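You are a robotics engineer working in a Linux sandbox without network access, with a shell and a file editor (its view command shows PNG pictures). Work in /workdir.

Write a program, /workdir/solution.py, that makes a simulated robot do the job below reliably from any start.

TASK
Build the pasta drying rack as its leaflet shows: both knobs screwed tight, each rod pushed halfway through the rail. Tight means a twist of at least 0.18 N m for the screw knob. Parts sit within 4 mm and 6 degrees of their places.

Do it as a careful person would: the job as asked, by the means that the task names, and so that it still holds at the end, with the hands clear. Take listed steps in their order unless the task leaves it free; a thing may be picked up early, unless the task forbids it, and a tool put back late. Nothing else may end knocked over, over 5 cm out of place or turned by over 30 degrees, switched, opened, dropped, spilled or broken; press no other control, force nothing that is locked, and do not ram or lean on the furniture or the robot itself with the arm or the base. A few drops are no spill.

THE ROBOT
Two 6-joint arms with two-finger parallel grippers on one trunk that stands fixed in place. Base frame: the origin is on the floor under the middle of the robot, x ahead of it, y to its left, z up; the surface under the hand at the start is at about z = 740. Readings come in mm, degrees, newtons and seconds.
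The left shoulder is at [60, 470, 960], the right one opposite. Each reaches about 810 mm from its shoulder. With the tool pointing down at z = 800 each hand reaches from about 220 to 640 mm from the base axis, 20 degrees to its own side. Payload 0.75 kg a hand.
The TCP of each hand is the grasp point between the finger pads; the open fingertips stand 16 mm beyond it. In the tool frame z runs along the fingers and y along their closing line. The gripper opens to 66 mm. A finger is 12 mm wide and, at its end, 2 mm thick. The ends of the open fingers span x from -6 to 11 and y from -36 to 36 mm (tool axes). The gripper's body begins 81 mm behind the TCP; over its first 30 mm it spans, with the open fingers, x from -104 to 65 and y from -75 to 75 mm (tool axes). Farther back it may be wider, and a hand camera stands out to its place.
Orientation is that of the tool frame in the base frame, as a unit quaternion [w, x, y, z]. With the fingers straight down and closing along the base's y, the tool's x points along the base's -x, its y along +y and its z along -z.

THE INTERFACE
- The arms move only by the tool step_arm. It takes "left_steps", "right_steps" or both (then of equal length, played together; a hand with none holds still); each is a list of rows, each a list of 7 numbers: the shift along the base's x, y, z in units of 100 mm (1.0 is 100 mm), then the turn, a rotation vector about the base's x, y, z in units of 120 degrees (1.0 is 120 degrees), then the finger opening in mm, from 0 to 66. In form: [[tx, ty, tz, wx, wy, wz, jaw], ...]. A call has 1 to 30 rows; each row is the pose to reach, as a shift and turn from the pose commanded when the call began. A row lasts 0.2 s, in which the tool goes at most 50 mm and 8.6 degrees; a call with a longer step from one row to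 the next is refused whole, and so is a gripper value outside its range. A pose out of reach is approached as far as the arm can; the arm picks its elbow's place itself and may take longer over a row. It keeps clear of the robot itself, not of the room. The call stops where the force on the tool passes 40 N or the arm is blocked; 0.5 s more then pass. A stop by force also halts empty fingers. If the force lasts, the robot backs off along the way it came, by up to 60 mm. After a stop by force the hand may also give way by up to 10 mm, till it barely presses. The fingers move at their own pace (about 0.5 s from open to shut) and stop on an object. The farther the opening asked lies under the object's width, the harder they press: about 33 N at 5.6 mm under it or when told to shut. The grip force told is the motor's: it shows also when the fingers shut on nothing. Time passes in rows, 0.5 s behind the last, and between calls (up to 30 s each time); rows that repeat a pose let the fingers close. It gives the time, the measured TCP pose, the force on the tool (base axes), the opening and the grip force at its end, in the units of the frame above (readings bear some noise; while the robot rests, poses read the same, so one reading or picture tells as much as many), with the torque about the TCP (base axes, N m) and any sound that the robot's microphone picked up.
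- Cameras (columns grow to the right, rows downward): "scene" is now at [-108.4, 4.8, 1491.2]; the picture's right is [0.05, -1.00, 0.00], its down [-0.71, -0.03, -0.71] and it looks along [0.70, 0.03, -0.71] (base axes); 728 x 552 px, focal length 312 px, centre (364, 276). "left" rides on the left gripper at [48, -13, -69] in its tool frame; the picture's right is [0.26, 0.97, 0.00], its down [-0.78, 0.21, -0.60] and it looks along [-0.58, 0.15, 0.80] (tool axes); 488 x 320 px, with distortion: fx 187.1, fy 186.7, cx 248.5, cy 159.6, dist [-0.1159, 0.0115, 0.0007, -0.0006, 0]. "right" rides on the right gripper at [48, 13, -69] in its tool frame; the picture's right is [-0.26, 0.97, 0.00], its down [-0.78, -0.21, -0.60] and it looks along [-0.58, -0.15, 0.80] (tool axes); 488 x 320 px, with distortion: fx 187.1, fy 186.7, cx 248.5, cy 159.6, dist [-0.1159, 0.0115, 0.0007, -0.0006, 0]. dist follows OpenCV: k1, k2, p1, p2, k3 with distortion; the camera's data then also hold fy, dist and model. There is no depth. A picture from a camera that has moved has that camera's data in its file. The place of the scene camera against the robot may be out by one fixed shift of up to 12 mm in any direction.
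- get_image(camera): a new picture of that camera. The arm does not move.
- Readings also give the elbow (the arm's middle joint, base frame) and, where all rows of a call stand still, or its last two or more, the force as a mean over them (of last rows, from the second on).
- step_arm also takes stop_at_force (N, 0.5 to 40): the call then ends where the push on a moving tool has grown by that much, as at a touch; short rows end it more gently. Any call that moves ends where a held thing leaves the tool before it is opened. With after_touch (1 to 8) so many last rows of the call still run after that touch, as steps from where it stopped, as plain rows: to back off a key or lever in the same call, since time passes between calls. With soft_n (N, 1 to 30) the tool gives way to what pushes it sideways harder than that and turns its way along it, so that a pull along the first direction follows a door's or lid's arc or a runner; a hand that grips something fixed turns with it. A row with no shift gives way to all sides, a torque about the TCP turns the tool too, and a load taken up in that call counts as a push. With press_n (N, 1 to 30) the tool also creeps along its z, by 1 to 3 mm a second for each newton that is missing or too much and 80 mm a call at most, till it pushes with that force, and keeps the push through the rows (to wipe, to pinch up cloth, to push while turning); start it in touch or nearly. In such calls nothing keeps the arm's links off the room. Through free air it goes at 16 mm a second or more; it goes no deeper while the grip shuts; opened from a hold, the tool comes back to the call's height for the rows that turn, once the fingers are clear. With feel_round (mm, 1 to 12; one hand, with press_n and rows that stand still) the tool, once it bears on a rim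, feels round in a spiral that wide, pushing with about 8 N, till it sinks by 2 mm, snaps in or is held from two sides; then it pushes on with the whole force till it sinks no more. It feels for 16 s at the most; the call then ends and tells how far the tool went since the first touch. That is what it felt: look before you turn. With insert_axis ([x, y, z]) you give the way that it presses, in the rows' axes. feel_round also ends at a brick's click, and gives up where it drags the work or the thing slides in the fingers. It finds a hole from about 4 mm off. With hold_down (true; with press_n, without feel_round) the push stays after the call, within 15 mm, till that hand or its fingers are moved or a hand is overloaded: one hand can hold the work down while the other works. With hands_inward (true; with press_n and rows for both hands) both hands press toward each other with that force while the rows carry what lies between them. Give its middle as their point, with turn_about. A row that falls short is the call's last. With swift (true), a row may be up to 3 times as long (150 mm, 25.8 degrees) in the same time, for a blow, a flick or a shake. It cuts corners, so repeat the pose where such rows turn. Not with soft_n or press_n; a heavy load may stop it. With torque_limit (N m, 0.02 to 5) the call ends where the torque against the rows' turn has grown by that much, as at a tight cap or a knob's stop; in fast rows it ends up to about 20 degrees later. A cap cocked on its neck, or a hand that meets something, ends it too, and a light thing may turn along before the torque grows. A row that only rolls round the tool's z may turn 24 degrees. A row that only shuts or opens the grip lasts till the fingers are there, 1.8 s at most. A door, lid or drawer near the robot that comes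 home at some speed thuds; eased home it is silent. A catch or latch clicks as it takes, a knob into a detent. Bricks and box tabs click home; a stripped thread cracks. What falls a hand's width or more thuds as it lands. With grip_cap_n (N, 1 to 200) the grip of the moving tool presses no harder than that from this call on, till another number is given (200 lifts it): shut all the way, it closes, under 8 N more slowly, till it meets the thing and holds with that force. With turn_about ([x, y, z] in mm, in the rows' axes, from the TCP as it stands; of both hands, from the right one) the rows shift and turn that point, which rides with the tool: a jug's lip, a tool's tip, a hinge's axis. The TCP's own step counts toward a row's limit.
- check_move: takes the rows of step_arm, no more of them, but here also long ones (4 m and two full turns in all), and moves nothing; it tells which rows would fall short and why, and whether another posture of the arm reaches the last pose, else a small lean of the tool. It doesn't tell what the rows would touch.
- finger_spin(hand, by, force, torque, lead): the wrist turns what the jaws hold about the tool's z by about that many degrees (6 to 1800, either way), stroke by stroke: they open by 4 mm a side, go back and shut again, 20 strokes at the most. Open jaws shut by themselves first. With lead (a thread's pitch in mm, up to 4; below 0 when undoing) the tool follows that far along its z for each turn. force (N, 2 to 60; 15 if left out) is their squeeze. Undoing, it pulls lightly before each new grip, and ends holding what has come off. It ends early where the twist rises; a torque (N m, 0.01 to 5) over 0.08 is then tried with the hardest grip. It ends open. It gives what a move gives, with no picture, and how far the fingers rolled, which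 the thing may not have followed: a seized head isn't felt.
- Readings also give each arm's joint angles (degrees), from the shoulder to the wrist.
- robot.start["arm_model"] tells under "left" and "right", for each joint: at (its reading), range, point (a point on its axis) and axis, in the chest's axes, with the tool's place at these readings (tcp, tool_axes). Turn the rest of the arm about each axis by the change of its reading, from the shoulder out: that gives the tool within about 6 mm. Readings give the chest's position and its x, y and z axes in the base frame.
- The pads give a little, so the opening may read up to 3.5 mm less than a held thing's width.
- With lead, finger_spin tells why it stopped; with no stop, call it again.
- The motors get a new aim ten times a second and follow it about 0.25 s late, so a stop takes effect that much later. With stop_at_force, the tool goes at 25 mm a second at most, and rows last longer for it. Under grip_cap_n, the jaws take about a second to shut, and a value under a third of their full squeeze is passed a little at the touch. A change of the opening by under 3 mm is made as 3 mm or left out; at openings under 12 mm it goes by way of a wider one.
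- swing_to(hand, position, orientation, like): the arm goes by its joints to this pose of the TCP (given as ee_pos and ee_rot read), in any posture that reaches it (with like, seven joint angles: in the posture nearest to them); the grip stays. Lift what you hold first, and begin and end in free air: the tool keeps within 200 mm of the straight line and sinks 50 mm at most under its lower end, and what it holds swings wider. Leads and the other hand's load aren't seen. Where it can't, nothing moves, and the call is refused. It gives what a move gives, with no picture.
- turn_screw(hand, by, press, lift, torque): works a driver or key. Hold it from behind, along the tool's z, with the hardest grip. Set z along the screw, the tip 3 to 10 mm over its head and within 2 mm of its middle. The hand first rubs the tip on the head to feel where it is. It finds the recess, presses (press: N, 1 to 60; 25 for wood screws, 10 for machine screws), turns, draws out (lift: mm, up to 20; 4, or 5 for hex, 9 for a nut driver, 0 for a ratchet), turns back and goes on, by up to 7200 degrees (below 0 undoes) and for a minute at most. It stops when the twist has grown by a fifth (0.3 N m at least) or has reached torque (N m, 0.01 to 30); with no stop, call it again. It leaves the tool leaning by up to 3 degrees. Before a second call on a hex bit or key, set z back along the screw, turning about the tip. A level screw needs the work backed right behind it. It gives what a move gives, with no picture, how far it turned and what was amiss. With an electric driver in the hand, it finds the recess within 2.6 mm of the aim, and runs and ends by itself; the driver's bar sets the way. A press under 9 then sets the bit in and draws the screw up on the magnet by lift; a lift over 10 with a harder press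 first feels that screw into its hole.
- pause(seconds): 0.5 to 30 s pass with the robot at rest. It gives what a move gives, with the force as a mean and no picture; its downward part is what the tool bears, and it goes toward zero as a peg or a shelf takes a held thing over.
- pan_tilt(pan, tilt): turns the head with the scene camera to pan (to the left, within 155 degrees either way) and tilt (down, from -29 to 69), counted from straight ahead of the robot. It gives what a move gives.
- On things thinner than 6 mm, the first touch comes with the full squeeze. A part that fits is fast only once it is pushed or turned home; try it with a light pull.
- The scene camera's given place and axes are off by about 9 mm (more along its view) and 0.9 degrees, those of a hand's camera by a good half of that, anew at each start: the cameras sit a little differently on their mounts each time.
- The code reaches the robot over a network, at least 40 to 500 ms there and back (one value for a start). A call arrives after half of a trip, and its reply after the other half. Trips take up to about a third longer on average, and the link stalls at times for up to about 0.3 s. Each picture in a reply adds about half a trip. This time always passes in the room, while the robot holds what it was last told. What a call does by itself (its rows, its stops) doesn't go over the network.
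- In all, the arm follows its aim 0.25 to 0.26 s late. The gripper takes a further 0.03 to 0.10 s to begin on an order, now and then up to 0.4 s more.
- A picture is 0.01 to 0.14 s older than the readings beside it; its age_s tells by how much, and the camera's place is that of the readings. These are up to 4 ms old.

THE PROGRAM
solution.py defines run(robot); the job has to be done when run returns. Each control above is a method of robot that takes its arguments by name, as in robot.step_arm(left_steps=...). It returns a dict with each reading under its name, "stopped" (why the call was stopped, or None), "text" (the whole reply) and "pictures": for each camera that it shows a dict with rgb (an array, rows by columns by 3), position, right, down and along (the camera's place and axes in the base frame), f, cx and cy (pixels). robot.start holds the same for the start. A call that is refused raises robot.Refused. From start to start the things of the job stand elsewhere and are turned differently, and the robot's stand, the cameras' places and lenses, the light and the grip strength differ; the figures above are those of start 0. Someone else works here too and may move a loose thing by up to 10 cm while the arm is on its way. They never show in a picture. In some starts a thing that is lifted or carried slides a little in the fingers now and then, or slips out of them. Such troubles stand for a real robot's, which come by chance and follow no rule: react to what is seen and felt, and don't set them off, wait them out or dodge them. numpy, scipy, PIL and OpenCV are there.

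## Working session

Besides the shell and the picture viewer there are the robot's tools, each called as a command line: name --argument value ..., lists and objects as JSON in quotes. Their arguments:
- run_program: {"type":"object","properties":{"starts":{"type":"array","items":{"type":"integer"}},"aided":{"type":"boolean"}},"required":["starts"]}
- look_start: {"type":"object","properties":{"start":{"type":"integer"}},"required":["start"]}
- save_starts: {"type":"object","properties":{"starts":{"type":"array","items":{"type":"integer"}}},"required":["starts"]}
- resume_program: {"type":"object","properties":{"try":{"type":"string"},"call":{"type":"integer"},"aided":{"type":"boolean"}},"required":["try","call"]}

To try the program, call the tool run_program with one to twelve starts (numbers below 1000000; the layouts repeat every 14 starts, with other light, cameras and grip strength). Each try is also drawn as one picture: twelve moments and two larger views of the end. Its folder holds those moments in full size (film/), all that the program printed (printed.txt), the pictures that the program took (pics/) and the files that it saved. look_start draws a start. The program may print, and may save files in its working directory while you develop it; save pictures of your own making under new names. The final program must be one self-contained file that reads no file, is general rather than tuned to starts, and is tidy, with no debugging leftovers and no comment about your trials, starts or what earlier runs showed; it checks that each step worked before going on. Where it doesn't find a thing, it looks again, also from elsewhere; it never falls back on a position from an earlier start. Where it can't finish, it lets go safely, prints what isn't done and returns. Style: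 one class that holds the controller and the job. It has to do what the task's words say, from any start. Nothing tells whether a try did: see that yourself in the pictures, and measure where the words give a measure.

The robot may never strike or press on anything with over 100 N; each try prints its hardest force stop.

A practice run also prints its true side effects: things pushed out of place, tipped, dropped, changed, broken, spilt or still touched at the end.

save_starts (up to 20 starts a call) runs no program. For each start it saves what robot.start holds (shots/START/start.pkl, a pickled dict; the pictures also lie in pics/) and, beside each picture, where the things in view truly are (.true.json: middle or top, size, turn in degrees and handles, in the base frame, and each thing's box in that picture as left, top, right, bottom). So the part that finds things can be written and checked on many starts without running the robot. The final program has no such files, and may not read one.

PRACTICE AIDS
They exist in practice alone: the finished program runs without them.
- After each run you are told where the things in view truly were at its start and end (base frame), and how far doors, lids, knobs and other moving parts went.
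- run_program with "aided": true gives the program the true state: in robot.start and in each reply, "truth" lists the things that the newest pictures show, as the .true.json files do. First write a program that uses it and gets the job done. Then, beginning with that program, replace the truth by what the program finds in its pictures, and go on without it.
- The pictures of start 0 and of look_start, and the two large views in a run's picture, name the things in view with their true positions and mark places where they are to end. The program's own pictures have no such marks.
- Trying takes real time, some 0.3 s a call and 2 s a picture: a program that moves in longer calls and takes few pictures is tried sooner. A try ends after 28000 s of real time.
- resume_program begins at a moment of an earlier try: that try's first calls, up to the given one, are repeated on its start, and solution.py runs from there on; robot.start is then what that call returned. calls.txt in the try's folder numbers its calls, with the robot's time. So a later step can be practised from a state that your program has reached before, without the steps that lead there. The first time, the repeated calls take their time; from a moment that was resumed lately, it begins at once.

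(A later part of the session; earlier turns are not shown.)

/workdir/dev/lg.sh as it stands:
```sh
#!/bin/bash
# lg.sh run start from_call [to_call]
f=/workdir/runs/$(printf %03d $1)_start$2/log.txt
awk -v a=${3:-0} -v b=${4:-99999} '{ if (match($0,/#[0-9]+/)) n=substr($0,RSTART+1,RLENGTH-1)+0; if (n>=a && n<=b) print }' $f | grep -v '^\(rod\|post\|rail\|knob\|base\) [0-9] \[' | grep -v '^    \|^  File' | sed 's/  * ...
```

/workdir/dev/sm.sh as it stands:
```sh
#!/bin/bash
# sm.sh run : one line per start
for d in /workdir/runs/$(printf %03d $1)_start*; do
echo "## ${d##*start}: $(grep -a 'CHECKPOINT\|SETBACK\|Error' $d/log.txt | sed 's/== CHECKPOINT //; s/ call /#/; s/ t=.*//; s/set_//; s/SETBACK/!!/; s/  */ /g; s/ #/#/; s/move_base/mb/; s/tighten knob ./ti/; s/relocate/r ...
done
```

run_program --starts '[100,101,102,103,104,105,106,107,108,109,110,111]'

```text
start 100: the program ran to its end; ended at 1599 s after 877 calls; force stops 0; side effects: none; picture: runs/023_start100/film.png
truly, at the start (base frame, mm): slate base middle [473.0, -69.0, 760.0], turned 176.0 degrees; square post middle [579.0, -178.0, 832.0], turned -87.0 degrees; square post middle [698.0, -142.0, 832.0], turned -91.0 degrees; drilled rail middle [671.0, -256.0, 752.0], turned -4.0 degrees; drying rod middle [383.0, 453.0, 758.0], turned -71.0 degrees; drying rod middle [393.0, 425.0, 758.0], turned -71.0 degrees; drying rod middle [402.0, 397.0, 758.0], turned -71.0 degrees; drying rod middle [412.0, 368.0, 758.0], turned -71.0 degrees; drying rod middle [421.0, 340.0, 758.0], turned -71.0 degrees; drying rod middle [431.0, 311.0, 758.0], turned -71.0 degrees; drying rod middle [441.0, 283.0, 758.0], turned -71.0 degrees; screw knob middle [424.0, 46.0, 754.0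], turned 103.0 degrees; screw knob middle [324.0, -195.0, 754.0], turned -35.0 degrees; rod rest middle [411.0, 370.0, 749.0], turned -71.0 degrees; icing nozzle middle [445.0, -410.0, 760.0], turned -90.0 degrees; icing nozzle middle [457.0, -465.0, 760.0], turned -90.0 degrees
truly, at the end (base frame, mm): slate base middle [362.0, 11.0, 760.0], turned 80.0 degrees; square post middle [384.0, 139.0, 850.0], turned -100.0 degrees; square post middle [341.0, -117.0, 850.0], turned -100.0 degrees; drilled rail middle [362.0, 11.0, 920.0], turned 81.0 degrees; drying rod middle [378.0, 106.0, 919.0], turned -98.0 degrees; drying rod middle [372.0, 74.0, 919.0], turned -99.0 degrees; drying rod middle [367.0, 42.0, 919.0], turned -100.0 degrees; drying rod middle [362.0, 12.0, 919.0], turned -99.0 degrees; drying rod middle [356.0, -21.0, 919.0], turned 81.0 degrees; drying rod middle [352.0, -52.0, 919.0], turned -98.0 degrees; drying rod middle [348.0, -85.0, 919.0], turned -99.0 degrees; screw knob middle [341.0, -117.0, 946.0], turned 157.0 degrees; screw knob middle [384.0, 139.0, 946.0], turned -112.0 degrees; icing nozzle middle [445.0, -410.0, 760.0], turned -90.0 degrees; icing nozzle middle [457.0, -465.0, 760.0], turned -90.0 degrees; icing nozzle middle [445.0, -520.0, 760.0], turned -90.0 degrees
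The rack is built.
real 2471 cpu 133

start 101: the program ran to its end; ended at 1061 s after 740 calls; force stops 0; side effects: none; picture: runs/023_start101/film.png
truly, at the start (base frame, mm): slate base middle [562.0, 112.0, 760.0], turned -3.0 degrees; square post middle [575.0, -182.0, 832.0], turned -95.0 degrees; square post middle [673.0, -115.0, 832.0], turned -114.0 degrees; drilled rail middle [666.0, -366.0, 752.0], turned -29.0 degrees; drying rod middle [520.0, 418.0, 758.0], turned -54.0 degrees; drying rod middle [538.0, 394.0, 758.0], turned -54.0 degrees; drying rod middle [556.0, 370.0, 758.0], turned -54.0 degrees; drying rod middle [574.0, 346.0, 758.0], turned -54.0 degrees; drying rod middle [591.0, 322.0, 758.0], turned -54.0 degrees; drying rod middle [609.0, 298.0, 758.0], turned -54.0 degrees; drying rod middle [627.0, 274.0, 758.0], turned -54.0 degrees; screw knob middle [440.0, -116.0, 754.0], turned -142.0 degrees; screw knob middle [386.0, -11.0, 754.0], turned 37.0 degrees; rod rest middle [573.0, 347.0, 749.0], turned -54.0 degrees
truly, at the end (base frame, mm): slate base middle [342.0, 46.0, 760.0], turned 74.0 degrees; square post middle [378.0, 171.0, 850.0], turned -107.0 degrees; square post middle [305.0, -79.0, 850.0], turned 163.0 degrees; drilled rail middle [342.0, 46.0, 920.0], turned 74.0 degrees; drying rod middle [368.0, 138.0, 919.0], turned 74.0 degrees; drying rod middle [359.0, 107.0, 919.0], turned 74.0 degrees; drying rod middle [351.0, 76.0, 919.0], turned 74.0 degrees; drying rod middle [343.0, 45.0, 919.0], turned -106.0 degrees; drying rod middle [335.0, 14.0, 919.0], turned -105.0 degrees; drying rod middle [326.0, -17.0, 919.0], turned -106.0 degrees; drying rod middle [316.0, -47.0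, 919.0], turned -106.0 degrees; screw knob middle [305.0, -79.0, 946.0], turned 178.0 degrees; screw knob middle [378.0, 171.0, 946.0], turned 85.0 degrees
Setback: the right arm does not reach
The rack is built.
real 1821 cpu 108

start 102: the program ran to its end; ended at 700 s after 394 calls; force stops 6, the hardest at 48 N; side effects: none; picture: runs/023_start102/film.png
truly, at the start (base frame, mm): slate base middle [429.0, 209.0, 760.0], turned 179.0 degrees; square post middle [554.0, -115.0, 832.0], turned -128.0 degrees; square post middle [723.0, -77.0, 832.0], turned -102.0 degrees; drilled rail middle [644.0, -297.0, 752.0], turned -164.0 degrees; drying rod middle [480.0, 490.0, 758.0], turned -87.0 degrees; drying rod middle [481.0, 460.0, 758.0], turned -87.0 degrees; drying rod middle [483.0, 430.0, 758.0], turned -87.0 degrees; drying rod middle [485.0, 400.0, 758.0], turned -87.0 degrees; drying rod middle [487.0, 370.0, 758.0], turned -87.0 degrees; drying rod middle [488.0, 340.0, 758.0], turned -87.0 degrees; drying rod middle [490.0, 310.0, 758.0], turned -87.0 degrees; screw knob middle [333.0, -202.0, 754.0], turned -53.0 degrees; screw knob middle [616.0, -168.0, 754.0], turned -70.0 degrees; rod rest middle [485.0, 402.0, 749.0], turned -87.0 degrees; icing nozzle middle [445.0, -360.0, 760.0], turned -90.0 degrees
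truly, at the end (base frame, mm): slate base middle [331.0, 27.0, 760.0], turned -97.0 degrees; square post middle [348.0, 156.0, 851.0], turned -97.0 degrees; square post middle [314.0, -102.0, 850.0], turned 82.0 degrees; drilled rail middle [331.0, 27.0, 920.0], turned -97.0 degrees; drying rod middle [456.0, 554.0, 758.0], turned -91.0 degrees; drying rod middle [455.0, 524.0, 758.0], turned -91.0 degrees; drying rod middle [454.0, 494.0, 758.0], turned -91.0 degrees; drying rod middle [454.0, 463.0, 758.0], turned -91.0 degrees; drying rod middle [454.0, 433.0, 758.0], turned -91.0 degrees; drying rod middle [453.0, 403.0, 758.0], turned -91.0 degrees; drying rod middle [453.0, 373.0, 758.0], turned -91.0 degrees; screw knob middle [314.0, -102.0, 946.0], turned -55.0 degrees; screw knob middle [348.0, 157.0, 952.0], turned 19.0 degrees; icing nozzle middle [457.0, -415.0, 760.0], turned -90.0 degrees; icing nozzle middle [445.0, -470.0, 760.0], turned -90.0 degrees; icing nozzle middle [445.0, -360.0, 760.0], turned -90.0 degrees
Setback: the left arm found no free way
Setback: the left arm found no free way home
Setback: the left arm found no free way home
Setback: the left arm found no free way home
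Setback: the left arm found no free way home
Setback: the left arm found no free way home
Setback: the left arm found no free way home
Setback: the left arm found no free way home
Setback: the left arm found no free way home
Setback: the left arm found no free way home
Setback: the left arm found no free way home
Setback: the left arm found no free way home
Setback: the left arm found no free way home
Setback: the left arm found no free way home
Setback: the left arm found no free way home
Setback: the left arm found no free way home
Setback: the left arm found no free way home
Not done: 7 rod(s) not mounted, knob 1 not tight
real 1046 cpu 119

start 103: the program ran to its end; ended at 1181 s after 785 calls; force stops 0; side effects: none; picture: runs/023_start103/film.png
truly, at the start (base frame, mm): slate base middle [554.0, -66.0, 760.0], turned -16.0 degrees; square post middle [641.0, -197.0, 832.0], turned -88.0 degrees; square post middle [711.0, -238.0, 832.0], turned -82.0 degrees; drilled rail middle [585.0, -329.0, 752.0], turned -173.0 degrees; drying rod middle [469.0, 290.0, 758.0], turned -72.0 degrees; drying rod middle [478.0, 261.0, 758.0], turned -72.0 degrees; drying rod middle [488.0, 233.0, 758.0], turned -72.0 degrees; drying rod middle [497.0, 205.0, 758.0], turned -72.0 degrees; drying rod middle [507.0, 176.0, 758.0], turned -72.0 degrees; drying rod middle [516.0, 148.0, 758.0], turned -72.0 degrees; drying rod middle [526.0, 119.0, 758.0], turned -72.0 degrees; screw knob middle [484.0, -210.0, 754.0], turned -160.0 degrees; screw knob middle [588.0, -233.0, 754.0], turned -52.0 degrees; rod rest middle [497.0, 206.0, 749.0], turned -72.0 degrees; icing nozzle middle [495.0, -460.0, 760.0], turned -90.0 degrees; icing nozzle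 middle [507.0, -515.0, 760.0], turned -90.0 degrees
truly, at the end (base frame, mm): slate base middle [323.0, 9.0, 760.0], turned -91.0 degrees; square post middle [325.0, 139.0, 850.0], turned -2.0 degrees; square post middle [321.0, -120.0, 850.0], turned -91.0 degrees; drilled rail middle [322.0, 10.0, 920.0], turned -91.0 degrees; drying rod middle [323.0, 41.0, 919.0], turned -91.0 degrees; drying rod middle [324.0, 9.0, 919.0], turned -91.0 degrees; drying rod middle [323.0, -23.0, 919.0], turned -91.0 degrees; drying rod middle [322.0, -55.0, 919.0], turned -91.0 degrees; drying rod middle [322.0, -87.0, 919.0], turned -91.0 degrees; drying rod middle [325.0, 73.0, 919.0], turned 89.0 degrees; drying rod middle [324.0, 105.0, 919.0], turned -91.0 degrees; screw knob middle [321.0, -120.0, 946.0], turned 142.0 degrees; screw knob middle [325.0, 139.0, 946.0], turned 40.0 degrees; icing nozzle middle [495.0, -460.0, 760.0], turned -90.0 degrees
Setback: the rod 4 is not where it was
The rack is built.
real 2028 cpu 129

start 104: the program ran to its end; ended at 3069 s after 1492 calls; force stops 7, the hardest at 51 N; side effects: none; picture: runs/023_start104/film.png
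truly, at the start (base frame, mm): slate base middle [455.0, 109.0, 760.0], turned -87.0 degrees; square post middle [559.0, -82.0, 832.0], turned -119.0 degrees; square post middle [729.0, -121.0, 832.0], turned -108.0 degrees; drilled rail middle [626.0, -276.0, 752.0], turned 27.0 degrees; drying rod middle [547.0, 533.0, 758.0], turned -105.0 degrees; drying rod middle [539.0, 504.0, 758.0], turned -105.0 degrees; drying rod middle [532.0, 475.0, 758.0], turned -105.0 degrees; drying rod middle [524.0, 446.0, 758.0], turned -105.0 degrees; drying rod middle [516.0, 417.0, 758.0], turned -105.0 degrees; drying rod middle [508.0, 388.0, 758.0], turned -105.0 degrees; drying rod middle [500.0, 359.0, 758.0], turned -105.0 degrees; screw knob middle [561.0, 189.0, 754.0], turned 20.0 degrees; screw knob middle [616.0, 121.0, 754.0], turned 145.0 degrees; rod rest middle [524.0, 447.0, 749.0], turned -105.0 degrees; icing nozzle middle [445.0, -360.0, 760.0], turned -90.0 degrees; pasta rack leaflet middle [812.0, 327.0, 873.0], turned -92.0 degrees
truly, at the end (base frame, mm): slate base middle [415.0, 141.0, 760.0], turned -82.0 degrees; square post middle [396.0, 269.0, 850.0], turned -82.0 degrees; square post middle [434.0, 12.0, 850.0], turned 8.0 degrees; drilled rail middle [416.0, 140.0, 920.0], turned 98.0 degrees; drying rod middle [547.0, 533.0, 758.0], turned -105.0 degrees; drying rod middle [370.0, 84.0, 844.0], turned -172.0 degrees; drying rod middle [419.0, 174.0, 919.0], turned -81.0 degrees; drying rod middle [419.0, 141.0, 920.0], turned -82.0 degrees; drying rod middle [446.0, 113.0, 919.0], turned -82.0 degrees; drying rod middle [431.0, 77.0, 919.0], turned -82.0 degrees; drying rod middle [440.0, 47.0, 919.0], turned -79.0 degrees; screw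 knob middle [396.0, 269.0, 946.0], turned 31.0 degrees; screw knob middle [434.0, 12.0, 946.0], turned 85.0 degrees; icing nozzle middle [457.0, -525.0, 760.0], turned -90.0 degrees; icing nozzle middle [445.0, -470.0, 760.0], turned -90.0 degrees
Setback: the rail 1 has slipped out
Setback: the rod 4 did not stay in its place
Setback: the right arm found no free way home
Setback: the right arm found no free way home
Setback: the right arm found no free way home
Setback: the right arm found no free way home
Setback: the right arm found no free way home
Setback: the right arm found no free way home
Setback: the right arm found no free way home
Setback: the left arm found no free way
Not done: 7 rod(s) not mounted, 1 rail(s) not mounted, 2 post(s) not mounted, 2 knob(s) not mounted
real 4483 cpu 431

start 105: the program ran to its end; ended at 1451 s after 608 calls; force stops 0; side effects: none; picture: runs/023_start105/film.png
truly, at the start (base frame, mm): slate base middle [374.0, 171.0, 760.0], turned -93.0 degrees; square post middle [483.0, -61.0, 832.0], turned -120.0 degrees; square post middle [713.0, 98.0, 832.0], turned -83.0 degrees; drilled rail middle [447.0, -162.0, 752.0], turned -11.0 degrees; drying rod middle [477.0, 555.0, 758.0], turned -87.0 degrees; drying rod middle [478.0, 525.0, 758.0], turned -87.0 degrees; drying rod middle [479.0, 495.0, 758.0], turned -87.0 degrees; drying rod middle [481.0, 465.0, 758.0], turned -87.0 degrees; drying rod middle [482.0, 435.0, 758.0], turned -87.0 degrees; drying rod middle [483.0, 405.0, 758.0], turned -87.0 degrees; drying rod middle [485.0, 375.0, 758.0], turned -87.0 degrees; screw knob middle [500.0, 34.0, 754.0], turned -113.0 degrees; screw knob middle [507.0, 263.0, 754.0], turned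 32.0 degrees; rod rest middle [480.0, 467.0, 749.0], turned -87.0 degrees; icing nozzle middle [445.0, -260.0, 760.0], turned -90.0 degrees; icing nozzle middle [457.0, -315.0, 760.0], turned -90.0 degrees
truly, at the end (base frame, mm): slate base middle [432.0, 6.0, 760.0], turned -100.0 degrees; square post middle [322.0, -7.0, 766.0], turned 163.0 degrees; square post middle [409.0, -121.0, 850.0], turned 80.0 degrees; drilled rail middle [315.0, -155.0, 765.0], turned -121.0 degrees; drying rod middle [477.0, 555.0, 758.0], turned -87.0 degrees; drying rod middle [478.0, 525.0, 758.0], turned -87.0 degrees; drying rod middle [479.0, 495.0, 758.0], turned -87.0 degrees; drying rod middle [481.0, 465.0, 758.0], turned -87.0 degrees; drying rod middle [482.0, 435.0, 758.0], turned -87.0 degrees; drying rod middle [483.0, 405.0, 758.0], turned -87.0 degrees; drying rod middle [485.0, 375.0, 758.0], turned -87.0 degrees; screw knob middle [508.0, 29.0, 754.0], turned -98.0 degrees; screw knob middle [403.0, -56.0, 779.0], turned 32.0 degrees; icing nozzle middle [445.0, -260.0, 760.0], turned -90.0 degrees; icing nozzle middle [457.0, -315.0, 760.0], turned -90.0 degrees; icing nozzle middle [445.0, -370.0, 760.0], turned -90.0 degrees
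Setback: the hand missed the knob 1
Setback: the post 1 is out of reach
Setback: the post 1 is out of reach
not self.send(hand, np.array(rows + [last])):
           ~~~~~~~~~^^^^^^^^^^^^^^^^^^^^^^^^^^^^^^^
  File "solution.py", line 900, in send
    self.read(self.robot.step_arm(**{hand + "_steps": rows.tolist()}, **options))
              ~~~~~~~~~~~~~~~~~~~^^^^^^^^^^^^^^^^^^^^^^^^^^^^^^^^^^^^^^^^^^^^^^^
  File "solution.py", line 1839, in g
    if _time.time()-s.t0>_REAL or _time.process_time()>500 or s.n-_CALL0>1500: raise RuntimeError('dev time guard')
                                                                               ^^^^^^^^^^^^^^^^^^^^^^^^^^^^^^^^^^^^
RuntimeError: dev time guard

real 2285 cpu 501

start 106: the program ran to its end; ended at 1361 s after 894 calls; force stops 0; side effects: none; picture: runs/023_start106/film.png
truly, at the start (base frame, mm): slate base middle [608.0, 33.0, 760.0], turned -60.0 degrees; square post middle [527.0, -194.0, 832.0], turned -123.0 degrees; square post middle [662.0, -240.0, 832.0], turned -123.0 degrees; drilled rail middle [553.0, -326.0, 752.0], turned 6.0 degrees; drying rod middle [525.0, 429.0, 758.0], turned -126.0 degrees; drying rod middle [508.0, 405.0, 758.0], turned -126.0 degrees; drying rod middle [490.0, 381.0, 758.0], turned -126.0 degrees; drying rod middle [472.0, 357.0, 758.0], turned -126.0 degrees; drying rod middle [454.0, 333.0, 758.0], turned -126.0 degrees; drying rod middle [437.0, 308.0, 758.0], turned -126.0 degrees; drying rod middle [419.0, 284.0, 758.0], turned -126.0 degrees; screw knob middle [404.0, -95.0, 754.0], turned -109.0 degrees; screw knob middle [392.0, -1.0, 754.0], turned 119.0 degrees; rod rest middle [473.0, 358.0, 749.0], turned -126.0 degrees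; icing nozzle middle [495.0, -410.0, 760.0], turned -90.0 degrees
truly, at the end (base frame, mm): slate base middle [383.0, 28.0, 760.0], turned -96.0 degrees; square post middle [396.0, 157.0, 850.0], turned -7.0 degrees; square post middle [371.0, -101.0, 850.0], turned -97.0 degrees; drilled rail middle [382.0, 28.0, 920.0], turned 85.0 degrees; drying rod middle [392.0, 123.0, 919.0], turned -95.0 degrees; drying rod middle [389.0, 91.0, 919.0], turned -95.0 degrees; drying rod middle [387.0, 59.0, 919.0], turned -95.0 degrees; drying rod middle [382.0, 28.0, 919.0], turned -95.0 degrees; drying rod middle [381.0, -4.0, 919.0], turned -95.0 degrees; drying rod middle [377.0, -35.0, 919.0], turned -95.0 degrees; drying rod middle [374.0, -68.0, 919.0], turned -95.0 degrees; screw knob middle [396.0, 157.0, 946.0], turned 114.0 degrees; screw knob middle [371.0, -101.0, 946.0], turned 140.0 degrees; icing nozzle middle [495.0, -410.0, 760.0], turned -90.0 degrees; icing nozzle middle [507.0, -465.0, 760.0], turned -90.0 degrees
Setback: the base 1 is not where it was
Setback: the rod 2 has slipped out
The rack is built.
real 2207 cpu 148

start 107: the program ran to its end; ended at 1479 s after 841 calls; force stops 0; side effects: none; picture: runs/023_start107/film.png
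truly, at the start (base frame, mm): slate base middle [449.0, 97.0, 760.0], turned 97.0 degrees; square post middle [642.0, -38.0, 832.0], turned -100.0 degrees; square post middle [701.0, -70.0, 832.0], turned -90.0 degrees; drilled rail middle [521.0, -214.0, 752.0], turned -1.0 degrees; drying rod middle [509.0, 488.0, 758.0], turned -92.0 degrees; drying rod middle [508.0, 458.0, 758.0], turned -92.0 degrees; drying rod middle [507.0, 428.0, 758.0], turned -92.0 degrees; drying rod middle [506.0, 398.0, 758.0], turned -92.0 degrees; drying rod middle [504.0, 368.0, 758.0], turned -92.0 degrees; drying rod middle [503.0, 338.0, 758.0], turned -92.0 degrees; drying rod middle [502.0, 308.0, 758.0], turned -92.0 degrees; screw knob middle [518.0, -335.0, 754.0], turned 143.0 degrees; screw knob middle [617.0, -114.0, 754.0], turned 43.0 degrees; rod rest middle [506.0, 399.0, 749.0], turned -92.0 degrees; pasta rack leaflet middle [795.0, 325.0, 873.0], turned -88.0 degrees; icing nozzle middle [445.0, -360.0, 760.0], turned -90.0 degrees
truly, at the end (base frame, mm): slate base middle [337.0, 8.0, 760.0], turned 85.0 degrees; square post middle [349.0, 137.0, 850.0], turned 84.0 degrees; square post middle [325.0, -121.0, 850.0], turned 174.0 degrees; drilled rail middle [337.0, 9.0, 920.0], turned 85.0 degrees; drying rod middle [346.0, 104.0, 919.0], turned -95.0 degrees; drying rod middle [342.0, 72.0, 919.0], turned -95.0 degrees; drying rod middle [339.0, 40.0, 919.0], turned -95.0 degrees; drying rod middle [336.0, 8.0, 919.0], turned -95.0 degrees; drying rod middle [335.0, -24.0, 919.0], turned -95.0 degrees; drying rod middle [332.0, -56.0, 919.0], turned -95.0 degrees; drying rod middle [329.0, -86.0, 919.0], turned -95.0 degrees; screw knob middle [325.0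, -121.0, 946.0], turned 104.0 degrees; screw knob middle [349.0, 137.0, 946.0], turned 72.0 degrees; icing nozzle middle [457.0, -415.0, 760.0], turned -90.0 degrees; icing nozzle middle [445.0, -470.0, 760.0], turned -90.0 degrees; icing nozzle middle [445.0, -360.0, 760.0], turned -90.0 degrees
Setback: the base 1 is not where it was
Setback: the post 1 has slipped out
Setback: the rod 7 is out of reach
The rack is built.
real 2329 cpu 137

start 108: the program ran to its end; ended at 1081 s after 787 calls; force stops 0; side effects: none; picture: runs/023_start108/film.png
truly, at the start (base frame, mm): slate base middle [553.0, 3.0, 760.0], turned 180.0 degrees; square post middle [449.0, -108.0, 832.0], turned -113.0 degrees; square post middle [710.0, -131.0, 832.0], turned -124.0 degrees; drilled rail middle [587.0, -253.0, 752.0], turned 176.0 degrees; drying rod middle [415.0, 514.0, 758.0], turned -78.0 degrees; drying rod middle [422.0, 485.0, 758.0], turned -78.0 degrees; drying rod middle [428.0, 456.0, 758.0], turned -78.0 degrees; drying rod middle [434.0, 426.0, 758.0], turned -78.0 degrees; drying rod middle [440.0, 397.0, 758.0], turned -78.0 degrees; drying rod middle [446.0, 368.0, 758.0], turned -78.0 degrees; drying rod middle [453.0, 338.0, 758.0], turned -78.0 degrees; screw knob middle [298.0, -79.0, 754.0], turned -176.0 degrees; screw knob middle [569.0, 145.0, 754.0], turned -148.0 degrees; icing nozzle middle [445.0, -360.0, 760.0], turned -90.0 degrees; rod rest middle [434.0, 428.0, 749.0], turned -78.0 degrees; icing nozzle middle [457.0, -415.0, 760.0], turned -90.0 degrees
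truly, at the end (base frame, mm): slate base middle [360.0, 54.0, 760.0], turned 83.0 degrees; square post middle [375.0, 183.0, 850.0], turned -8.0 degrees; square post middle [345.0, -75.0, 850.0], turned 172.0 degrees; drilled rail middle [360.0, 54.0, 920.0], turned -97.0 degrees; drying rod middle [371.0, 149.0, 919.0], turned -96.0 degrees; drying rod middle [369.0, 117.0, 919.0], turned -97.0 degrees; drying rod middle [363.0, 86.0, 919.0], turned -97.0 degrees; drying rod middle [360.0, 54.0, 919.0], turned -97.0 degrees; drying rod middle [357.0, 22.0, 919.0], turned -97.0 degrees; drying rod middle [354.0, -10.0, 919.0], turned -97.0 degrees; drying rod middle [350.0, -42.0, 919.0], turned -97.0 degrees; screw knob middle [345.0, -75.0, 946.0], turned -7.0 degrees; screw knob middle [375.0, 183.0, 946.0], turned 168.0 degrees; icing nozzle middle [457.0, -415.0, 760.0], turned -90.0 degrees; icing nozzle middle [445.0, -470.0, 760.0], turned -90.0 degrees; icing nozzle middle [445.0, -360.0, 760.0], turned -90.0 degrees
Setback: the base 1 is not where it was
The rack is built.
real 1821 cpu 110

start 109: the program ran to its end; ended at 1394 s after 837 calls; force stops 2, the hardest at 44 N; side effects: pasta rod0 is still touched; picture: runs/023_start109/film.png
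truly, at the start (base frame, mm): slate base middle [474.0, 68.0, 760.0], turned 121.0 degrees; square post middle [547.0, -131.0, 832.0], turned -87.0 degrees; square post middle [653.0, -128.0, 832.0], turned -62.0 degrees; drilled rail middle [493.0, -279.0, 752.0], turned -5.0 degrees; drying rod middle [473.0, 473.0, 758.0], turned -65.0 degrees; drying rod middle [486.0, 445.0, 758.0], turned -65.0 degrees; drying rod middle [499.0, 418.0, 758.0], turned -65.0 degrees; drying rod middle [511.0, 391.0, 758.0], turned -65.0 degrees; drying rod middle [524.0, 364.0, 758.0], turned -65.0 degrees; drying rod middle [536.0, 336.0, 758.0], turned -65.0 degrees; drying rod middle [549.0, 309.0, 758.0], turned -65.0 degrees; screw knob middle [431.0, -163.0, 754.0], turned 126.0 degrees; screw knob middle [626.0, -186.0, 754.0], turned 5.0 degrees; rod rest middle [510.0, 392.0, 749.0], turned -65.0 degrees; icing nozzle middle [445.0, -360.0, 760.0], turned -90.0 degrees; pasta rack leaflet middle [804.0, 262.0, 873.0], turned -84.0 degrees
truly, at the end (base frame, mm): slate base middle [389.0, 11.0, 760.0], turned 78.0 degrees; square post middle [418.0, 137.0, 851.0], turned -102.0 degrees; square post middle [365.0, -117.0, 851.0], turned -12.0 degrees; drilled rail middle [393.0, 10.0, 920.0], turned -102.0 degrees; drying rod middle [309.0, 218.0, 747.0], turned -64.0 degrees; drying rod middle [445.0, 65.0, 917.0], turned -102.0 degrees; drying rod middle [457.0, 29.0, 915.0], turned 79.0 degrees; drying rod middle [424.0, 3.0, 918.0], turned 79.0 degrees; drying rod middle [413.0, -26.0, 918.0], turned -101.0 degrees; drying rod middle [429.0, -62.0, 916.0], turned -102.0 degrees; drying rod middle [400.0, -89.0, 918.0], turned -102.0 degrees; screw knob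 middle [368.0, -118.0, 946.0], turned 19.0 degrees; screw knob middle [421.0, 136.0, 946.0], turned 68.0 degrees; rod rest middle [509.0, 392.0, 749.0], turned -65.0 degrees; icing nozzle middle [457.0, -415.0, 760.0], turned -90.0 degrees; icing nozzle middle [445.0, -470.0, 760.0], turned -90.0 degrees
Setback: the rod 2 does not go in
Setback: the left arm found no free way
Setback: it found no way there; nothing moved
Setback: it found no way there; nothing moved
Setback: it found no way there; nothing moved
Setback: it found no way there; nothing moved
Setback: it found no way there; nothing moved
Setback: it found no way there; nothing moved
Setback: it found no way there; nothing moved
Setback: it found no way there; nothing moved
Setback: it found no way there; nothing moved
Setback: it found no way there; nothing moved
Setback: it found no way there; nothing moved
Setback: it found no way there; nothing moved
Setback: it found no way there; nothing moved
Setback: it found no way there; nothing moved
Setback: it found no way there; nothing moved
Not done: 1 rod(s) not mounted
real 2329 cpu 104

start 110: the program ran to its end; ended at 1184 s after 834 calls; force stops 0; side effects: none; picture: runs/023_start110/film.png
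truly, at the start (base frame, mm): slate base middle [486.0, -13.0, 760.0], turned 30.0 degrees; square post middle [489.0, -200.0, 832.0], turned -82.0 degrees; square post middle [655.0, -231.0, 832.0], turned -125.0 degrees; drilled rail middle [590.0, -289.0, 752.0], turned 4.0 degrees; drying rod middle [412.0, 409.0, 758.0], turned -81.0 degrees; drying rod middle [417.0, 380.0, 758.0], turned -81.0 degrees; drying rod middle [422.0, 350.0, 758.0], turned -81.0 degrees; drying rod middle [427.0, 320.0, 758.0], turned -81.0 degrees; drying rod middle [432.0, 291.0, 758.0], turned -81.0 degrees; drying rod middle [436.0, 261.0, 758.0], turned -81.0 degrees; drying rod middle [441.0, 232.0, 758.0], turned -81.0 degrees; screw knob middle [589.0, -424.0, 754.0], turned 156.0 degrees; screw knob middle [454.0, -355.0, 754.0], turned 161.0 degrees; rod rest middle [426.0, 322.0, 749.0], turned -81.0 degrees
truly, at the end (base frame, mm): slate base middle [373.0, -11.0, 760.0], turned 75.0 degrees; square post middle [339.0, -137.0, 851.0], turned -16.0 degrees; square post middle [406.0, 115.0, 851.0], turned -105.0 degrees; drilled rail middle [372.0, -11.0, 920.0], turned 75.0 degrees; drying rod middle [398.0, 81.0, 919.0], turned -105.0 degrees; drying rod middle [389.0, 51.0, 919.0], turned -105.0 degrees; drying rod middle [379.0, 20.0, 919.0], turned -105.0 degrees; drying rod middle [371.0, -11.0, 919.0], turned 75.0 degrees; drying rod middle [364.0, -42.0, 919.0], turned 75.0 degrees; drying rod middle [355.0, -73.0, 919.0], turned 75.0 degrees; drying rod middle [346.0, -103.0, 919.0], turned 75.0 degrees; screw knob middle [406.0, 115.0, 946.0], turned -89.0 degrees; screw knob middle [338.0, -137.0, 946.0], turned 78.0 degrees; icing nozzle middle [445.0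, -460.0, 760.0], turned -90.0 degrees; rod rest middle [425.0, 323.0, 749.0], turned -80.0 degrees; icing nozzle middle [457.0, -515.0, 760.0], turned -90.0 degrees
Setback: the base 1 is not where it was
The rack is built.
real 2017 cpu 124

start 111: the program ran to its end; ended at 548 s after 257 calls; force stops 0; side effects: pasta post0 is still touched; picture: runs/023_start111/film.png
truly, at the start (base frame, mm): slate base middle [598.0, 16.0, 760.0], turned -90.0 degrees; square post middle [510.0, -247.0, 832.0], turned -53.0 degrees; square post middle [744.0, -167.0, 832.0], turned -119.0 degrees; drilled rail middle [718.0, -315.0, 752.0], turned -2.0 degrees; drying rod middle [525.0, 429.0, 758.0], turned -92.0 degrees; drying rod middle [524.0, 399.0, 758.0], turned -92.0 degrees; drying rod middle [523.0, 369.0, 758.0], turned -92.0 degrees; drying rod middle [522.0, 339.0, 758.0], turned -92.0 degrees; drying rod middle [521.0, 309.0, 758.0], turned -92.0 degrees; drying rod middle [520.0, 279.0, 758.0], turned -92.0 degrees; drying rod middle [520.0, 249.0, 758.0], turned -92.0 degrees; screw knob middle [426.0, 47.0, 754.0], turned 58.0 degrees; screw knob middle [313.0, -178.0, 754.0], turned -102.0 degrees; rod rest middle [522.0, 341.0, 749.0], turned -92.0 degrees; icing nozzle middle [495.0, -460.0, 760.0], turned -90.0 degrees; icing nozzle middle [507.0, -515.0, 760.0], turned -90.0 degrees
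truly, at the end (base frame, mm): slate base middle [365.0, 27.0, 760.0], turned -99.0 degrees; square post middle [387.0, 146.0, 859.0], turned 172.0 degrees; square post middle [744.0, -167.0, 832.0], turned -119.0 degrees; drilled rail middle [718.0, -315.0, 752.0], turned -2.0 degrees; drying rod middle [525.0, 429.0, 758.0], turned -92.0 degrees; drying rod middle [524.0, 399.0, 758.0], turned -92.0 degrees; drying rod middle [523.0, 369.0, 758.0], turned -92.0 degrees; drying rod middle [522.0, 339.0, 758.0], turned -92.0 degrees; drying rod middle [521.0, 309.0, 758.0], turned -92.0 degrees; drying rod middle [520.0, 279.0, 758.0], turned -92.0 degrees; drying rod middle [520.0, 249.0, 758.0], turned -92.0 degrees; screw knob middle [313.0, -178.0, 754.0], turned -102.0 degrees; rod rest middle [522.0, 341.0, 749.0], turned -92.0 degrees; pasta rack leaflet middle [845.0, 117.0, 873.0], turned -99.0 degrees
Setback: the post 1 is not where it was
Setback: the post 1 has slipped out
Setback: the post 1 is out of reach
50]
          ~~~~~~~~~~~~~~^^^^^^^^^^^^^^^^^^^^^^^^^^^^^^^^^^^^^^^^^^^^^^^^^^^^^^^^^^^^^^^^^^^^^
  File "solution.py", line 831, in clearance
    free = np.minimum(free, (np.sqrt(np.abs(squared)) - other[:, 3]).min(-1) - 12)
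                            ~~~~~~~~~~~~~~~~~~~~~~~~~~~~~~~~~~~~~~~~~~~~^^^^
    return umr_minimum(a, axis, None, out, keepdims, initial, where)
ValueError: zero-size array to reduction operation minimum which has no identity

real 784 cpu 103
```

```bash
cd /workdir; dev/sm.sh 23 | sed 's/ !! the left arm found no free way home recover#[0-9]*//g; s/ !! it found no way there; nothing moved recover#[0-9]*//g' | cut -c1-900
```

```text
## 100: scan#5 mb#40 reloc knob 1#40 mb#58 mb#73 mb#86 mb#100 post#100 post#132 rail#166 knob#199 ti#230 knob#290 ti#326 rod#382 rod#456 rod#503 rod#546 rod#591 rod#636 rod#681 reseat rod 2#724 verify#740 reseat rod 1#756 reseat rod 5#771 verify#794 reseat rod 1#810 verify#828 reseat rod 7#844 verify#859 end#877  t=1599.0
## 101: scan#5 mb#37 reloc knob 1#37 mb#58 mb#72 mb#85 post#85 post#130 rail#161 knob#197 ti#234 knob#290 !! the right arm does not reach recover#300 scan#312 knob#331 ti#364 rod#419 rod#461 rod#507 rod#554 rod#597 rod#638 rod#680 verify#722 end#740  t=1061.1
## 102: scan#5 mb#40 mb#53 mb#67 mb#81 post#81 post#113 reloc post 2#113 post#131 rail#166 knob#222 ti#253 knob#308 ti#345 !! the left arm found no free way recover#348 !! the left arm found no free way home end#394  t=700.1
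## 103: scan#5 mb#38 mb#51 mb#65 mb#78 mb#92 post#92 post#123 rail#154 knob#186 ti#222 knob#276 ti#310 rod#365 !! the rod 4 is not where it was recover#367 scan#370 rod#397 rod#456 rod#502 rod#547 rod#590 rod#633 rod#692 verify#737 reseat rod 6#752 verify#768 end#785  t=1180.7
## 104: scan#5 mb#98 mb#112 mb#125 post#125 post#157 reloc post 2#157 post#175 rail#211 !! the rail 1 has slipped out recover#221 scan#228 rail#251 knob#283 ti#319 knob#371 ti#404 rod#457 rod#504 rod#603 rod#650 rod#717 rod#770 !! the rod 4 did not stay in its place recover#861 !! the right arm found no free way home recover#866 !! the right arm found no free way home recover#870 !! the right arm found no free way home recover#874 !! the right arm found no free way home recover#878 !! the right arm found no free way home recover#882 !! the right arm found no free way home recover#886 scan#889 scan#1046 mb#1162 scan#1162 !! the right arm found no free way home recover#1264 scan#1268 mb#1378 !! the left arm found no free way recover#1380 scan#1384 end#1492  t=3069.1
## 105: scan#5 mb#40 mb#53 post#53 post#86 reloc post 2#86 post#105 rail#137 knob#171 ti#204 knob#261 !! the hand missed the knob 1 recover#289 scan#296 mb#400 mb#413 post#413 reloc post 1#413 !! the post 1 is out of reach recover#413 scan#416 post#530 reloc post 1#530 !! the post 1 is out of reach recover#530 scan#532  if _time.time()-s.t0>_REAL or _time.process_time()>500 or s.n-_CALL0>1500: raise RuntimeError('dev time guard') RuntimeError: dev time guard end#608  t=1451.0
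## 106: scan#5 mb#40 reloc knob 2#40 mb#58 reloc knob 1#58 mb#76 mb#89 !! the base 1 is not where it was recover#93 scan#103 mb#122 mb#135 mb#148 post#148 post#180 rail#243 knob#275 ti#312 knob#367 ti#399 rod#458 rod#505 !! the rod 2 has slipped out recover#515 scan#523 reseat rod 1#547 rod#562 rod#608 rod#651 rod#692 rod#734 rod#778 verify#822 reseat rod 2#837 reseat rod 4#852 verify#867 end#894  t=1361.1
## 107: scan#5 mb#40 !! the base 1 is not where it was recover#44 scan#50 mb#69 mb#82 mb#98 post#98 reloc post 1#98 !! the post 1 has slipped out recover#108 scan#115 post#138 reloc post 1#138 post#156 post#197 reloc post 2#197 post#215 rail#246 knob#278 ti#312 knob#364 ti#401 rod#457 rod#512 rod#559 rod#600 rod#644 rod#689 rod#732 reloc rod 7#732 !! the rod 7 is out of reach recover#732 scan#736 reseat rod 6#760 rod#778 verify#823 end#841  t=1479.2
## 108: scan#5 mb#37 reloc knob 2#37 mb#57 mb#70 !! the base 1 is not where it was recover#74 scan#81 mb#99 mb#112 mb#126 mb#140 post#140 post#184 rail#220 knob#256 ti#287 knob#342 ti#380 rod#439 rod#484 rod#526 rod#579 rod#624 rod#672 rod#725 verify#769 end#787  t=1080.6
## 109: scan#5 mb#42 mb#55 mb#68 post#68 post#101 rail#132 knob#169 ti#202 knob#272 ti#305 rod#359 rod#403 rod#448 rod#490 rod#537 rod#580 rod#622 !! the rod 2 does not go in recover#790 !! the left arm found no free way recover#797 !! it found no way there; nothing moved end#837  t=1393.5
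## 110: scan#5 mb#39 mb#52 !! the base 1 is not where it was recover#56 scan#63 mb#81 mb#95 mb#108 post#108 post#161 rail#196 knob#248 ti#281 knob#333 ti#366 rod#424 rod#469 rod#512 rod#563 rod#609 rod#661 rod#704 verify#765 reseat rod 2#782 reseat rod 6#797 verify#815 end#834  t=1184.3
## 111: scan#5 mb#39 reloc knob 1#39 mb#58 mb#71 mb#85 mb#101 mb#114 post#114 !! the post 1 is not where it was recover#117 scan#121 post#145 !! the post 1 has slipped out recover#155 scan#161 post#185 reloc post 1#185 !! the post 1 is out of reach recover#185 scan#187 post#221 ValueError: zero-size array to reduction operation minimum which has no identity end#257  t=548.0
```

```bash
cd /workdir; dev/lg.sh 23 102 335 362 | cut -c1-260; grep -n "" runs/023_start102/calls.txt | sed -n 346,356p | cut -c1-200
```

```text
 #335 look right dcam [0 0 0 0 0 -0] rail1:17/20 knob1:33/62
 #336 look left dcam [0 0 0 0 0 0] 
 #336 look left dcam [0 0 0 0 0 0] 
 offset [-1.4 -0.5 -0.8 0.2 0.4 -0.3] sd [0.65, 0.34]
 #337 drive right t=579.2 (2.2) at [348.1 154.2 962.4] err [1 1.2 3.3] dq [-0.1 0 -0.3 0.1 -0.3 -0.4] F [-2.4, -6.2, 1.1] w 30.1 
 #338 look right dcam [0.2 0 0 0 0 -0] rail1:15/18 knob1:34/62
 #339 look left dcam [0 0 0 0 0 0] 
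 #339 look left dcam [0 0 0 0 0 0] 
 offset [-0.2 0 -0.5 0 0.3 0.1] sd [0.62, 0.32]
 #340 drive right t=581.2 (2.0) at [348.3 154.5 962.4] err [1.2 1.2 -0.2] dq [0 0.4 -0.6 0 0.1 -0] F [1.4, 2.6, 3.2] w 30.1 
 #342 drive right t=584.8 (1.6) at [343.4 141.9 977] err [0.2 0.3 0.3] dq [-0.1 0 -0.1 0.3 0 -0.3] F [6.7, 16.7, 0.5] w 52.2 
 #343 drive right t=586.5 (1.7) at [335.5 123.4 998.6] err [0.2 0.9 0.2] dq [0 0.1 -0.2 0 0 0] F [6.6, 14.6, 1.5] w 52.2 
 #344 look right dcam [-0.1 -0.1 -0.3 0.1 0 -0] rail1:14/16 knob1:48/65(1.2mm,0.2d)
 #345 look left dcam [0 0 0 0 0 0] 
 final [1.1 -1 -1.9 0.1 0.2 0] [1 0.6]
== CHECKPOINT tighten knob 1 call 345 t=586.5
 #346 drive right t=592.1 (5.6) at [357.7 -417.8 1180] err [-1.5 -1.2 1.6] dq [-0.1 -0.1 -0.2 -0.1 0.5 -0] F [5.8, 2.3, 4.8] w 52.2 
 #347 step_arm TEXT ['stops so far: 1, the hardest at 48 N', 'stopped in row 16 (left hand): the force on the tool passed its limit at 48 N (the readings are from after the stop); the commanded pose is now the measured one']
 #348 drive left t=597.0 (4.9) at [124.7 629.9 955.4] err [-223.9 472.9 -46.8] dq [-115.7 -41.9 54.4 0.8 -6.2 -183.7] F [-7.0, -26.4, -6.5] w 51.5 STOPPED
SETBACK the left arm found no free way
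== CHECKPOINT recover call 348 t=597.0
 #351 drive left t=600.4 (1.5) at [125 628.5 977.8] err [-0.2 -3.7 2.7] dq [-0.2 -0.7 -0.1 0.5 1.1 -0.5] F [0.2, -12.1, -15.0] w 51.5 
 #352 drive left t=602.2 (1.8) at [125.2 628 1009] err [-0.3 -3.9 1.4] dq [0.1 -0.7 0.2 0.2 0.7 0] F [1.0, -16.0, -15.6] w 51.5 
SETBACK the left arm found no free way home
== CHECKPOINT recover call 352 t=602.2
 #355 drive left t=608.6 (1.5) at [125.5 628 1031.4] err [-0.2 -2.7 -0] dq [0.1 -0.3 0.2 0.2 0.4 -0] F [-1.2, -21.7, -17.7] w 65.5 
 #356 step_arm TEXT ['stops so far: 2, the hardest at 48 N', 'stopped in row 3 (left hand): the force on the tool passed its limit at 40 N (the readings are from after the stop); the commanded pose is now the measured one']
 #357 drive left t=610.9 (2.3) at [126.1 626 1053] err [0.2 -5.6 -8.2] dq [-0.1 -0.3 1.9 0.7 -0.4 -0.4] F [-6.0, -22.8, -14.4] w 65.5 STOPPED
SETBACK the left arm found no free way home
== CHECKPOINT recover call 357 t=610.9
 #360 step_arm TEXT ['stops so far: 3, the hardest at 48 N', 'stopped in row 3 (left hand): the force on the tool passed its limit at 40 N (the readings are from after the stop); the commanded pose is now the measured one']
 #361 drive left t=618.5 (2.3) at [126.9 624.1 1062.8] err [0.6 -4.6 -10.7] dq [0.1 -0.3 2.4 0.5 -1.2 -0.2] F [-3.6, -23.0, -15.7] w 65.5 STOPPED
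 #362 step_arm TEXT ['stops so far: 4, the hardest at 48 N', 'stopped in row 3 (left hand): the force on the tool passed its limit at 40 N (the readings are from after the stop); the commanded pose is now the measured one']
346:346 592.1 s step_arm
347:347 596.0 s step_arm
348:348 597.0 s swing_to
349:349 598.0 s swing_to
350:350 598.9 s step_arm
351:351 600.4 s step_arm
352:352 602.2 s step_arm
353:353 606.2 s swing_to
354:354 607.1 s step_arm
355:355 608.6 s step_arm
356:356 610.0 s step_arm
```

View /workdir/runs/023_start102/film.png

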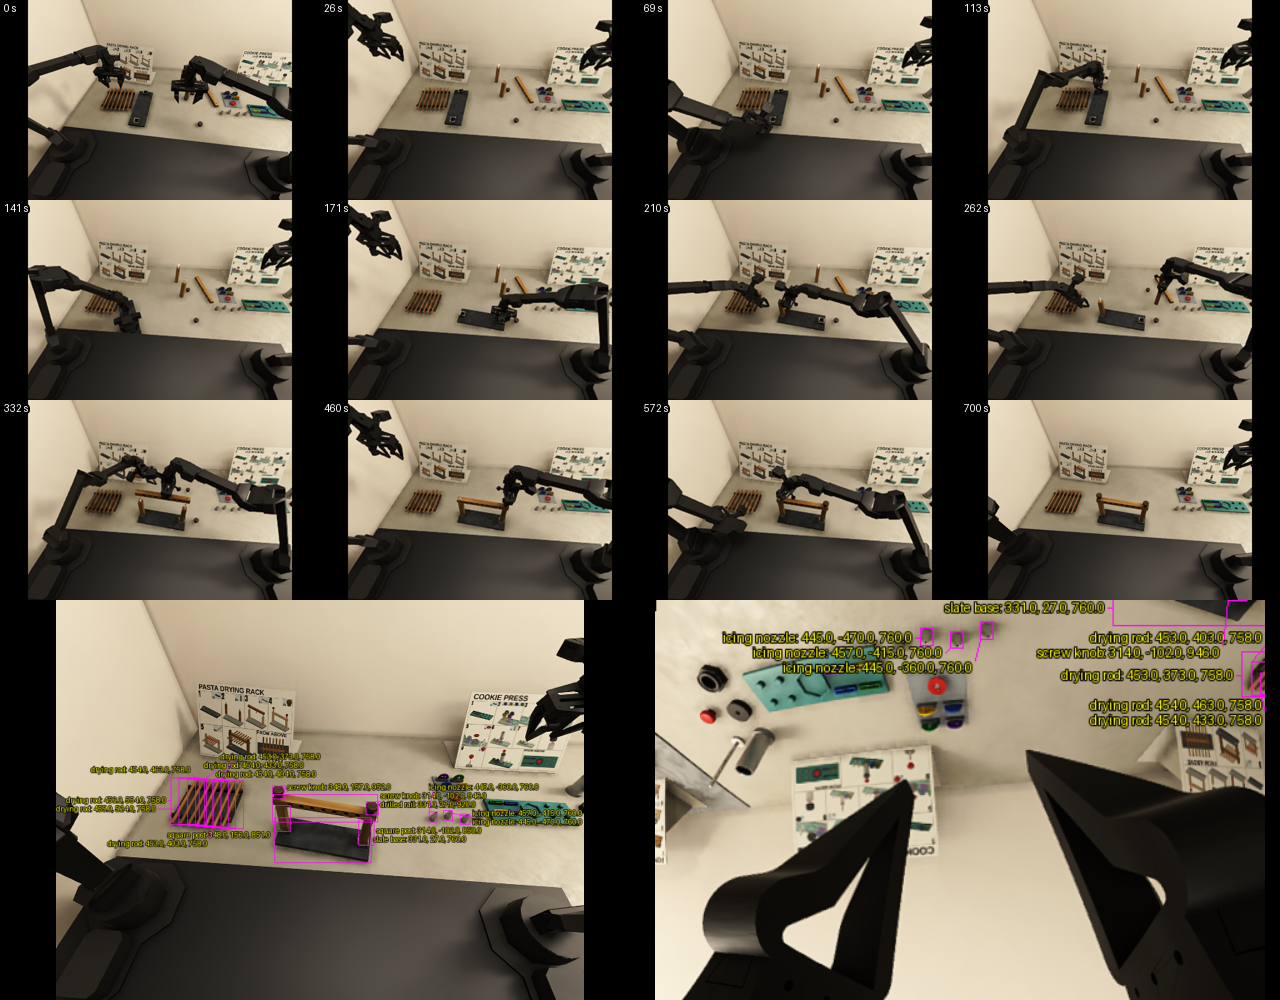

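```bash
cd /workdir; dev/lg.sh 23 102 40 82 | grep -v "drive" | cut -c1-250 | head -30;  dev/lg.sh 23 102 308 335 | cut -c1-240
```

```text
== CHECKPOINT move_base call 40 t=105.9
 #42 look left dcam [0 -0.6 0.5 -0.1 0 0] base1:139/142
 #44 look left dcam [0 -0.2 0.1 -0.1 0 0] base1:103/107
 #52 look scene dcam [-0.3 0 0.2 0 0 0] rail1:119/129 post1:104/107 post2:105/107 base1:113/178
 #53 look left dcam [0 0.1 0.4 0 0 0] base1:70/97
== CHECKPOINT move_base call 53 t=125.5
 #56 look left dcam [-0.2 0 0.3 -0.1 0 0] base1:38/66
 #58 look left dcam [-0.6 0.9 -1.2 0.1 0.1 0.1] base1:38/62
 #66 look scene dcam [-0.7 0 0 0 0 -0] rail1:120/128 post1:104/107 post2:104/107 base1:148/156(1.2mm,0.4d)
 #67 look left dcam [0.1 -0.3 0.7 -0.1 0 0] base1:56/57(1.0mm,0.0d)
== CHECKPOINT move_base call 67 t=152.6
 #70 look right dcam [-0.9 -0.4 0 0.1 0 0.2] rail1:93/100(0.9mm,0.0d) post1:75/76 post2:79/79 base1:99/99
 #72 look right dcam [0.2 -0.4 0.2 0 0 0] rail1:80/111 post1:50/52 post2:22/22 base1:64/79
 #80 look scene dcam [-0.4 -0.2 0.3 0 0 -0] rail1:56/57 post1:50/52 post2:105/107 base1:202/221(2.1mm,0.5d)
 #81 look right dcam [0 -0.6 0.2 0 -0.1 0] rail1:79/85 post1:85/86 post2:74/75 base1:106/106
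== CHECKPOINT move_base call 81 t=176.2
== CHECKPOINT set_post call 81 t=176.2
 #308 look right dcam [-0.1 -0.5 -0.1 0 0 0] base1:57/57 rail1:73/84 post1:34/36 post2:53/58 knob2:18/43(2.0mm,0.1d)
 final [0.1 -0.2 172 0.1 0 0]
== CHECKPOINT set_knob call 308 t=536.2
 #310 drive right t=544.4 (8.2) at [557.1 -156.8 821.2] err [-0.1 0.3 -0.5] dq [0 0.2 -0.3 0.5 0.3 -0.6] F [2.4, 2.2, 2.4] w 66.0 
 #311 look right dcam [0.2 0.7 0.5 -0.1 0 0] knob1:53/64
 #312 drive right t=546.4 (2.0) at [590.1 -160.1 787.9] err [-1.3 0 0.5] dq [0.1 -0.2 0.1 0.5 0.2 -0.5] F [-10.7, -8.4, 3.3] w 52.0 
 #313 look right dcam [0.4 0 -0.3 0 0 -0] knob1:54/66
 #314 drive right t=548.1 (1.7) at [603.1 -162.9 776.2] err [0.3 0 0.1] dq [-0.1 0 -0.2 0.4 0.1 -0.4] F [-10.4, -8.8, 2.1] w 52.0 
 #315 drive right t=549.7 (1.6) at [612.6 -168 765] err [-0.8 -1.2 0.2] dq [0 0 -0.2 0.3 0.6 -0.2] F [-10.2, -8.6, 4.2] w 52.0 
 #317 drive right t=552.3 (1.5) at [614 -166.4 779.7] err [-0.1 -0.1 -0.7] dq [0 -0.1 0.5 -0.5 -0.5 0.6] F [10.1, 8.8, -6.2] w 30.1 
 #318 drive right t=554.1 (1.8) at [613.6 -167.4 814.5] err [-0.4 -1 -0.2] dq [0 -0.1 0.2 0 0 0.1] F [8.9, 7.3, -4.2] w 30.1 
 #319 look right dcam [0 0 0 0 0 0] knob1:35/62(2.5mm,1.2d)
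 #320 drive right t=558.5 (4.4) at [348.1 153 999.3] err [0.9 -0.1 1.5] dq [0 -0.1 0 -0.5 -0.1 0.6] F [-4.6, -10.4, -0.5] w 30.1 
 #321 look right dcam [0 0 0 0 0 0] knob1:35/60
 #322 step_arm TEXT ["left hand out of reach, approached as far as the arm can: row 17 (row 17: the arm would meet the robot's body; short by 6.0 mm and 4.0 degrees)"]
 #322 drive left t=564.7 (6.2) at [190.8 467.1 953.7] err [-57.8 291.1 -28.7] dq [-20 -4.9 24.9 34.9 19.3 -2.3] F [0.4, -2.1, 2.5] w 65.5 
 #323 drive right t=566.1 (1.4) at [346.4 153.2 984.3] err [-0.7 0.3 0.2] dq [0 0.1 -0.2 0.2 0.3 -0.3] F [0.8, 3.9, 3.5] w 30.1 
 #324 look right dcam [0 0 0 0 0 0] knob1:36/60
 #325 look left dcam [0 0 0 0 0 0] 
 #325 look left dcam [0 0 0 0 0 0] 
 #326 step_arm TEXT ["left hand out of reach, approached as far as the arm can: row 1 (row 1: the arm would meet the robot's body; short by 37.0 mm and 8.0 degrees)"]
 #326 drive left t=569.1 (3.0) at [190.5 468.3 954] err [-61.3 279.8 -33.9] dq [-18.6 5.5 6.9 57.9 30.7 -42.3] F [0.1, -0.9, 2.2] w 65.5 
 #327 look left dcam [0 0 0 0 0 0] 
 #327 look left dcam [0 0 0 0 0 0] 
 #328 step_arm TEXT ["left hand out of reach, approached as far as the arm can: row 1 (row 1: the arm would meet the robot's body; short by 23.0 mm and 8.0 degrees)"]
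 #329 step_arm TEXT ["left hand out of reach, approached as far as the arm can: row 1 (row 1: the arm would meet the robot's body; short by 10.0 mm and 6.0 degrees)"]
 #329 drive left t=572.6 (3.5) at [190.3 468.7 954.2] err [-101.6 262.7 5.1] dq [15.2 7.7 -7.7 126.8 48.9 100.4] F [0.6, -0.5, 1.8] w 65.5 
 #330 look left dcam [0 0 0 0 0 -0] 
 #330 look left dcam [0 0 0 0 0 -0] 
 offset [-0.6 0.2 18.1 0.1 0.4 0.2] sd [0.97, 0.53]
 #331 drive right t=574.4 (1.8) at [347.1 152.6 970] err [0 -0.3 -3.1] dq [-0.1 0.2 0.2 0.3 -0.1 -0.4] F [2.0, 5.1, 2.5] w 30.1 
 #332 look right dcam [-0.7 0.2 0.1 0 0 -0] rail1:17/18 knob1:35/57
 #333 look left dcam [0 0 0 0 0 0] 
 #333 look left dcam [0 0 0 0 0 0] 
 offset [-1.7 0.1 6.6 0 0.2 0.2] sd [0.71, 0.38]
 #334 drive right t=577.0 (2.6) at [348.3 152.9 962.5] err [1.3 -0.1 1.4] dq [-0.1 -0.1 -0.1 -0.2 -0.1 0.3] F [1.4, 1.2, 3.3] w 30.1 
 #335 look right dcam [0 0 0 0 0 -0] rail1:17/20 knob1:33/62
```

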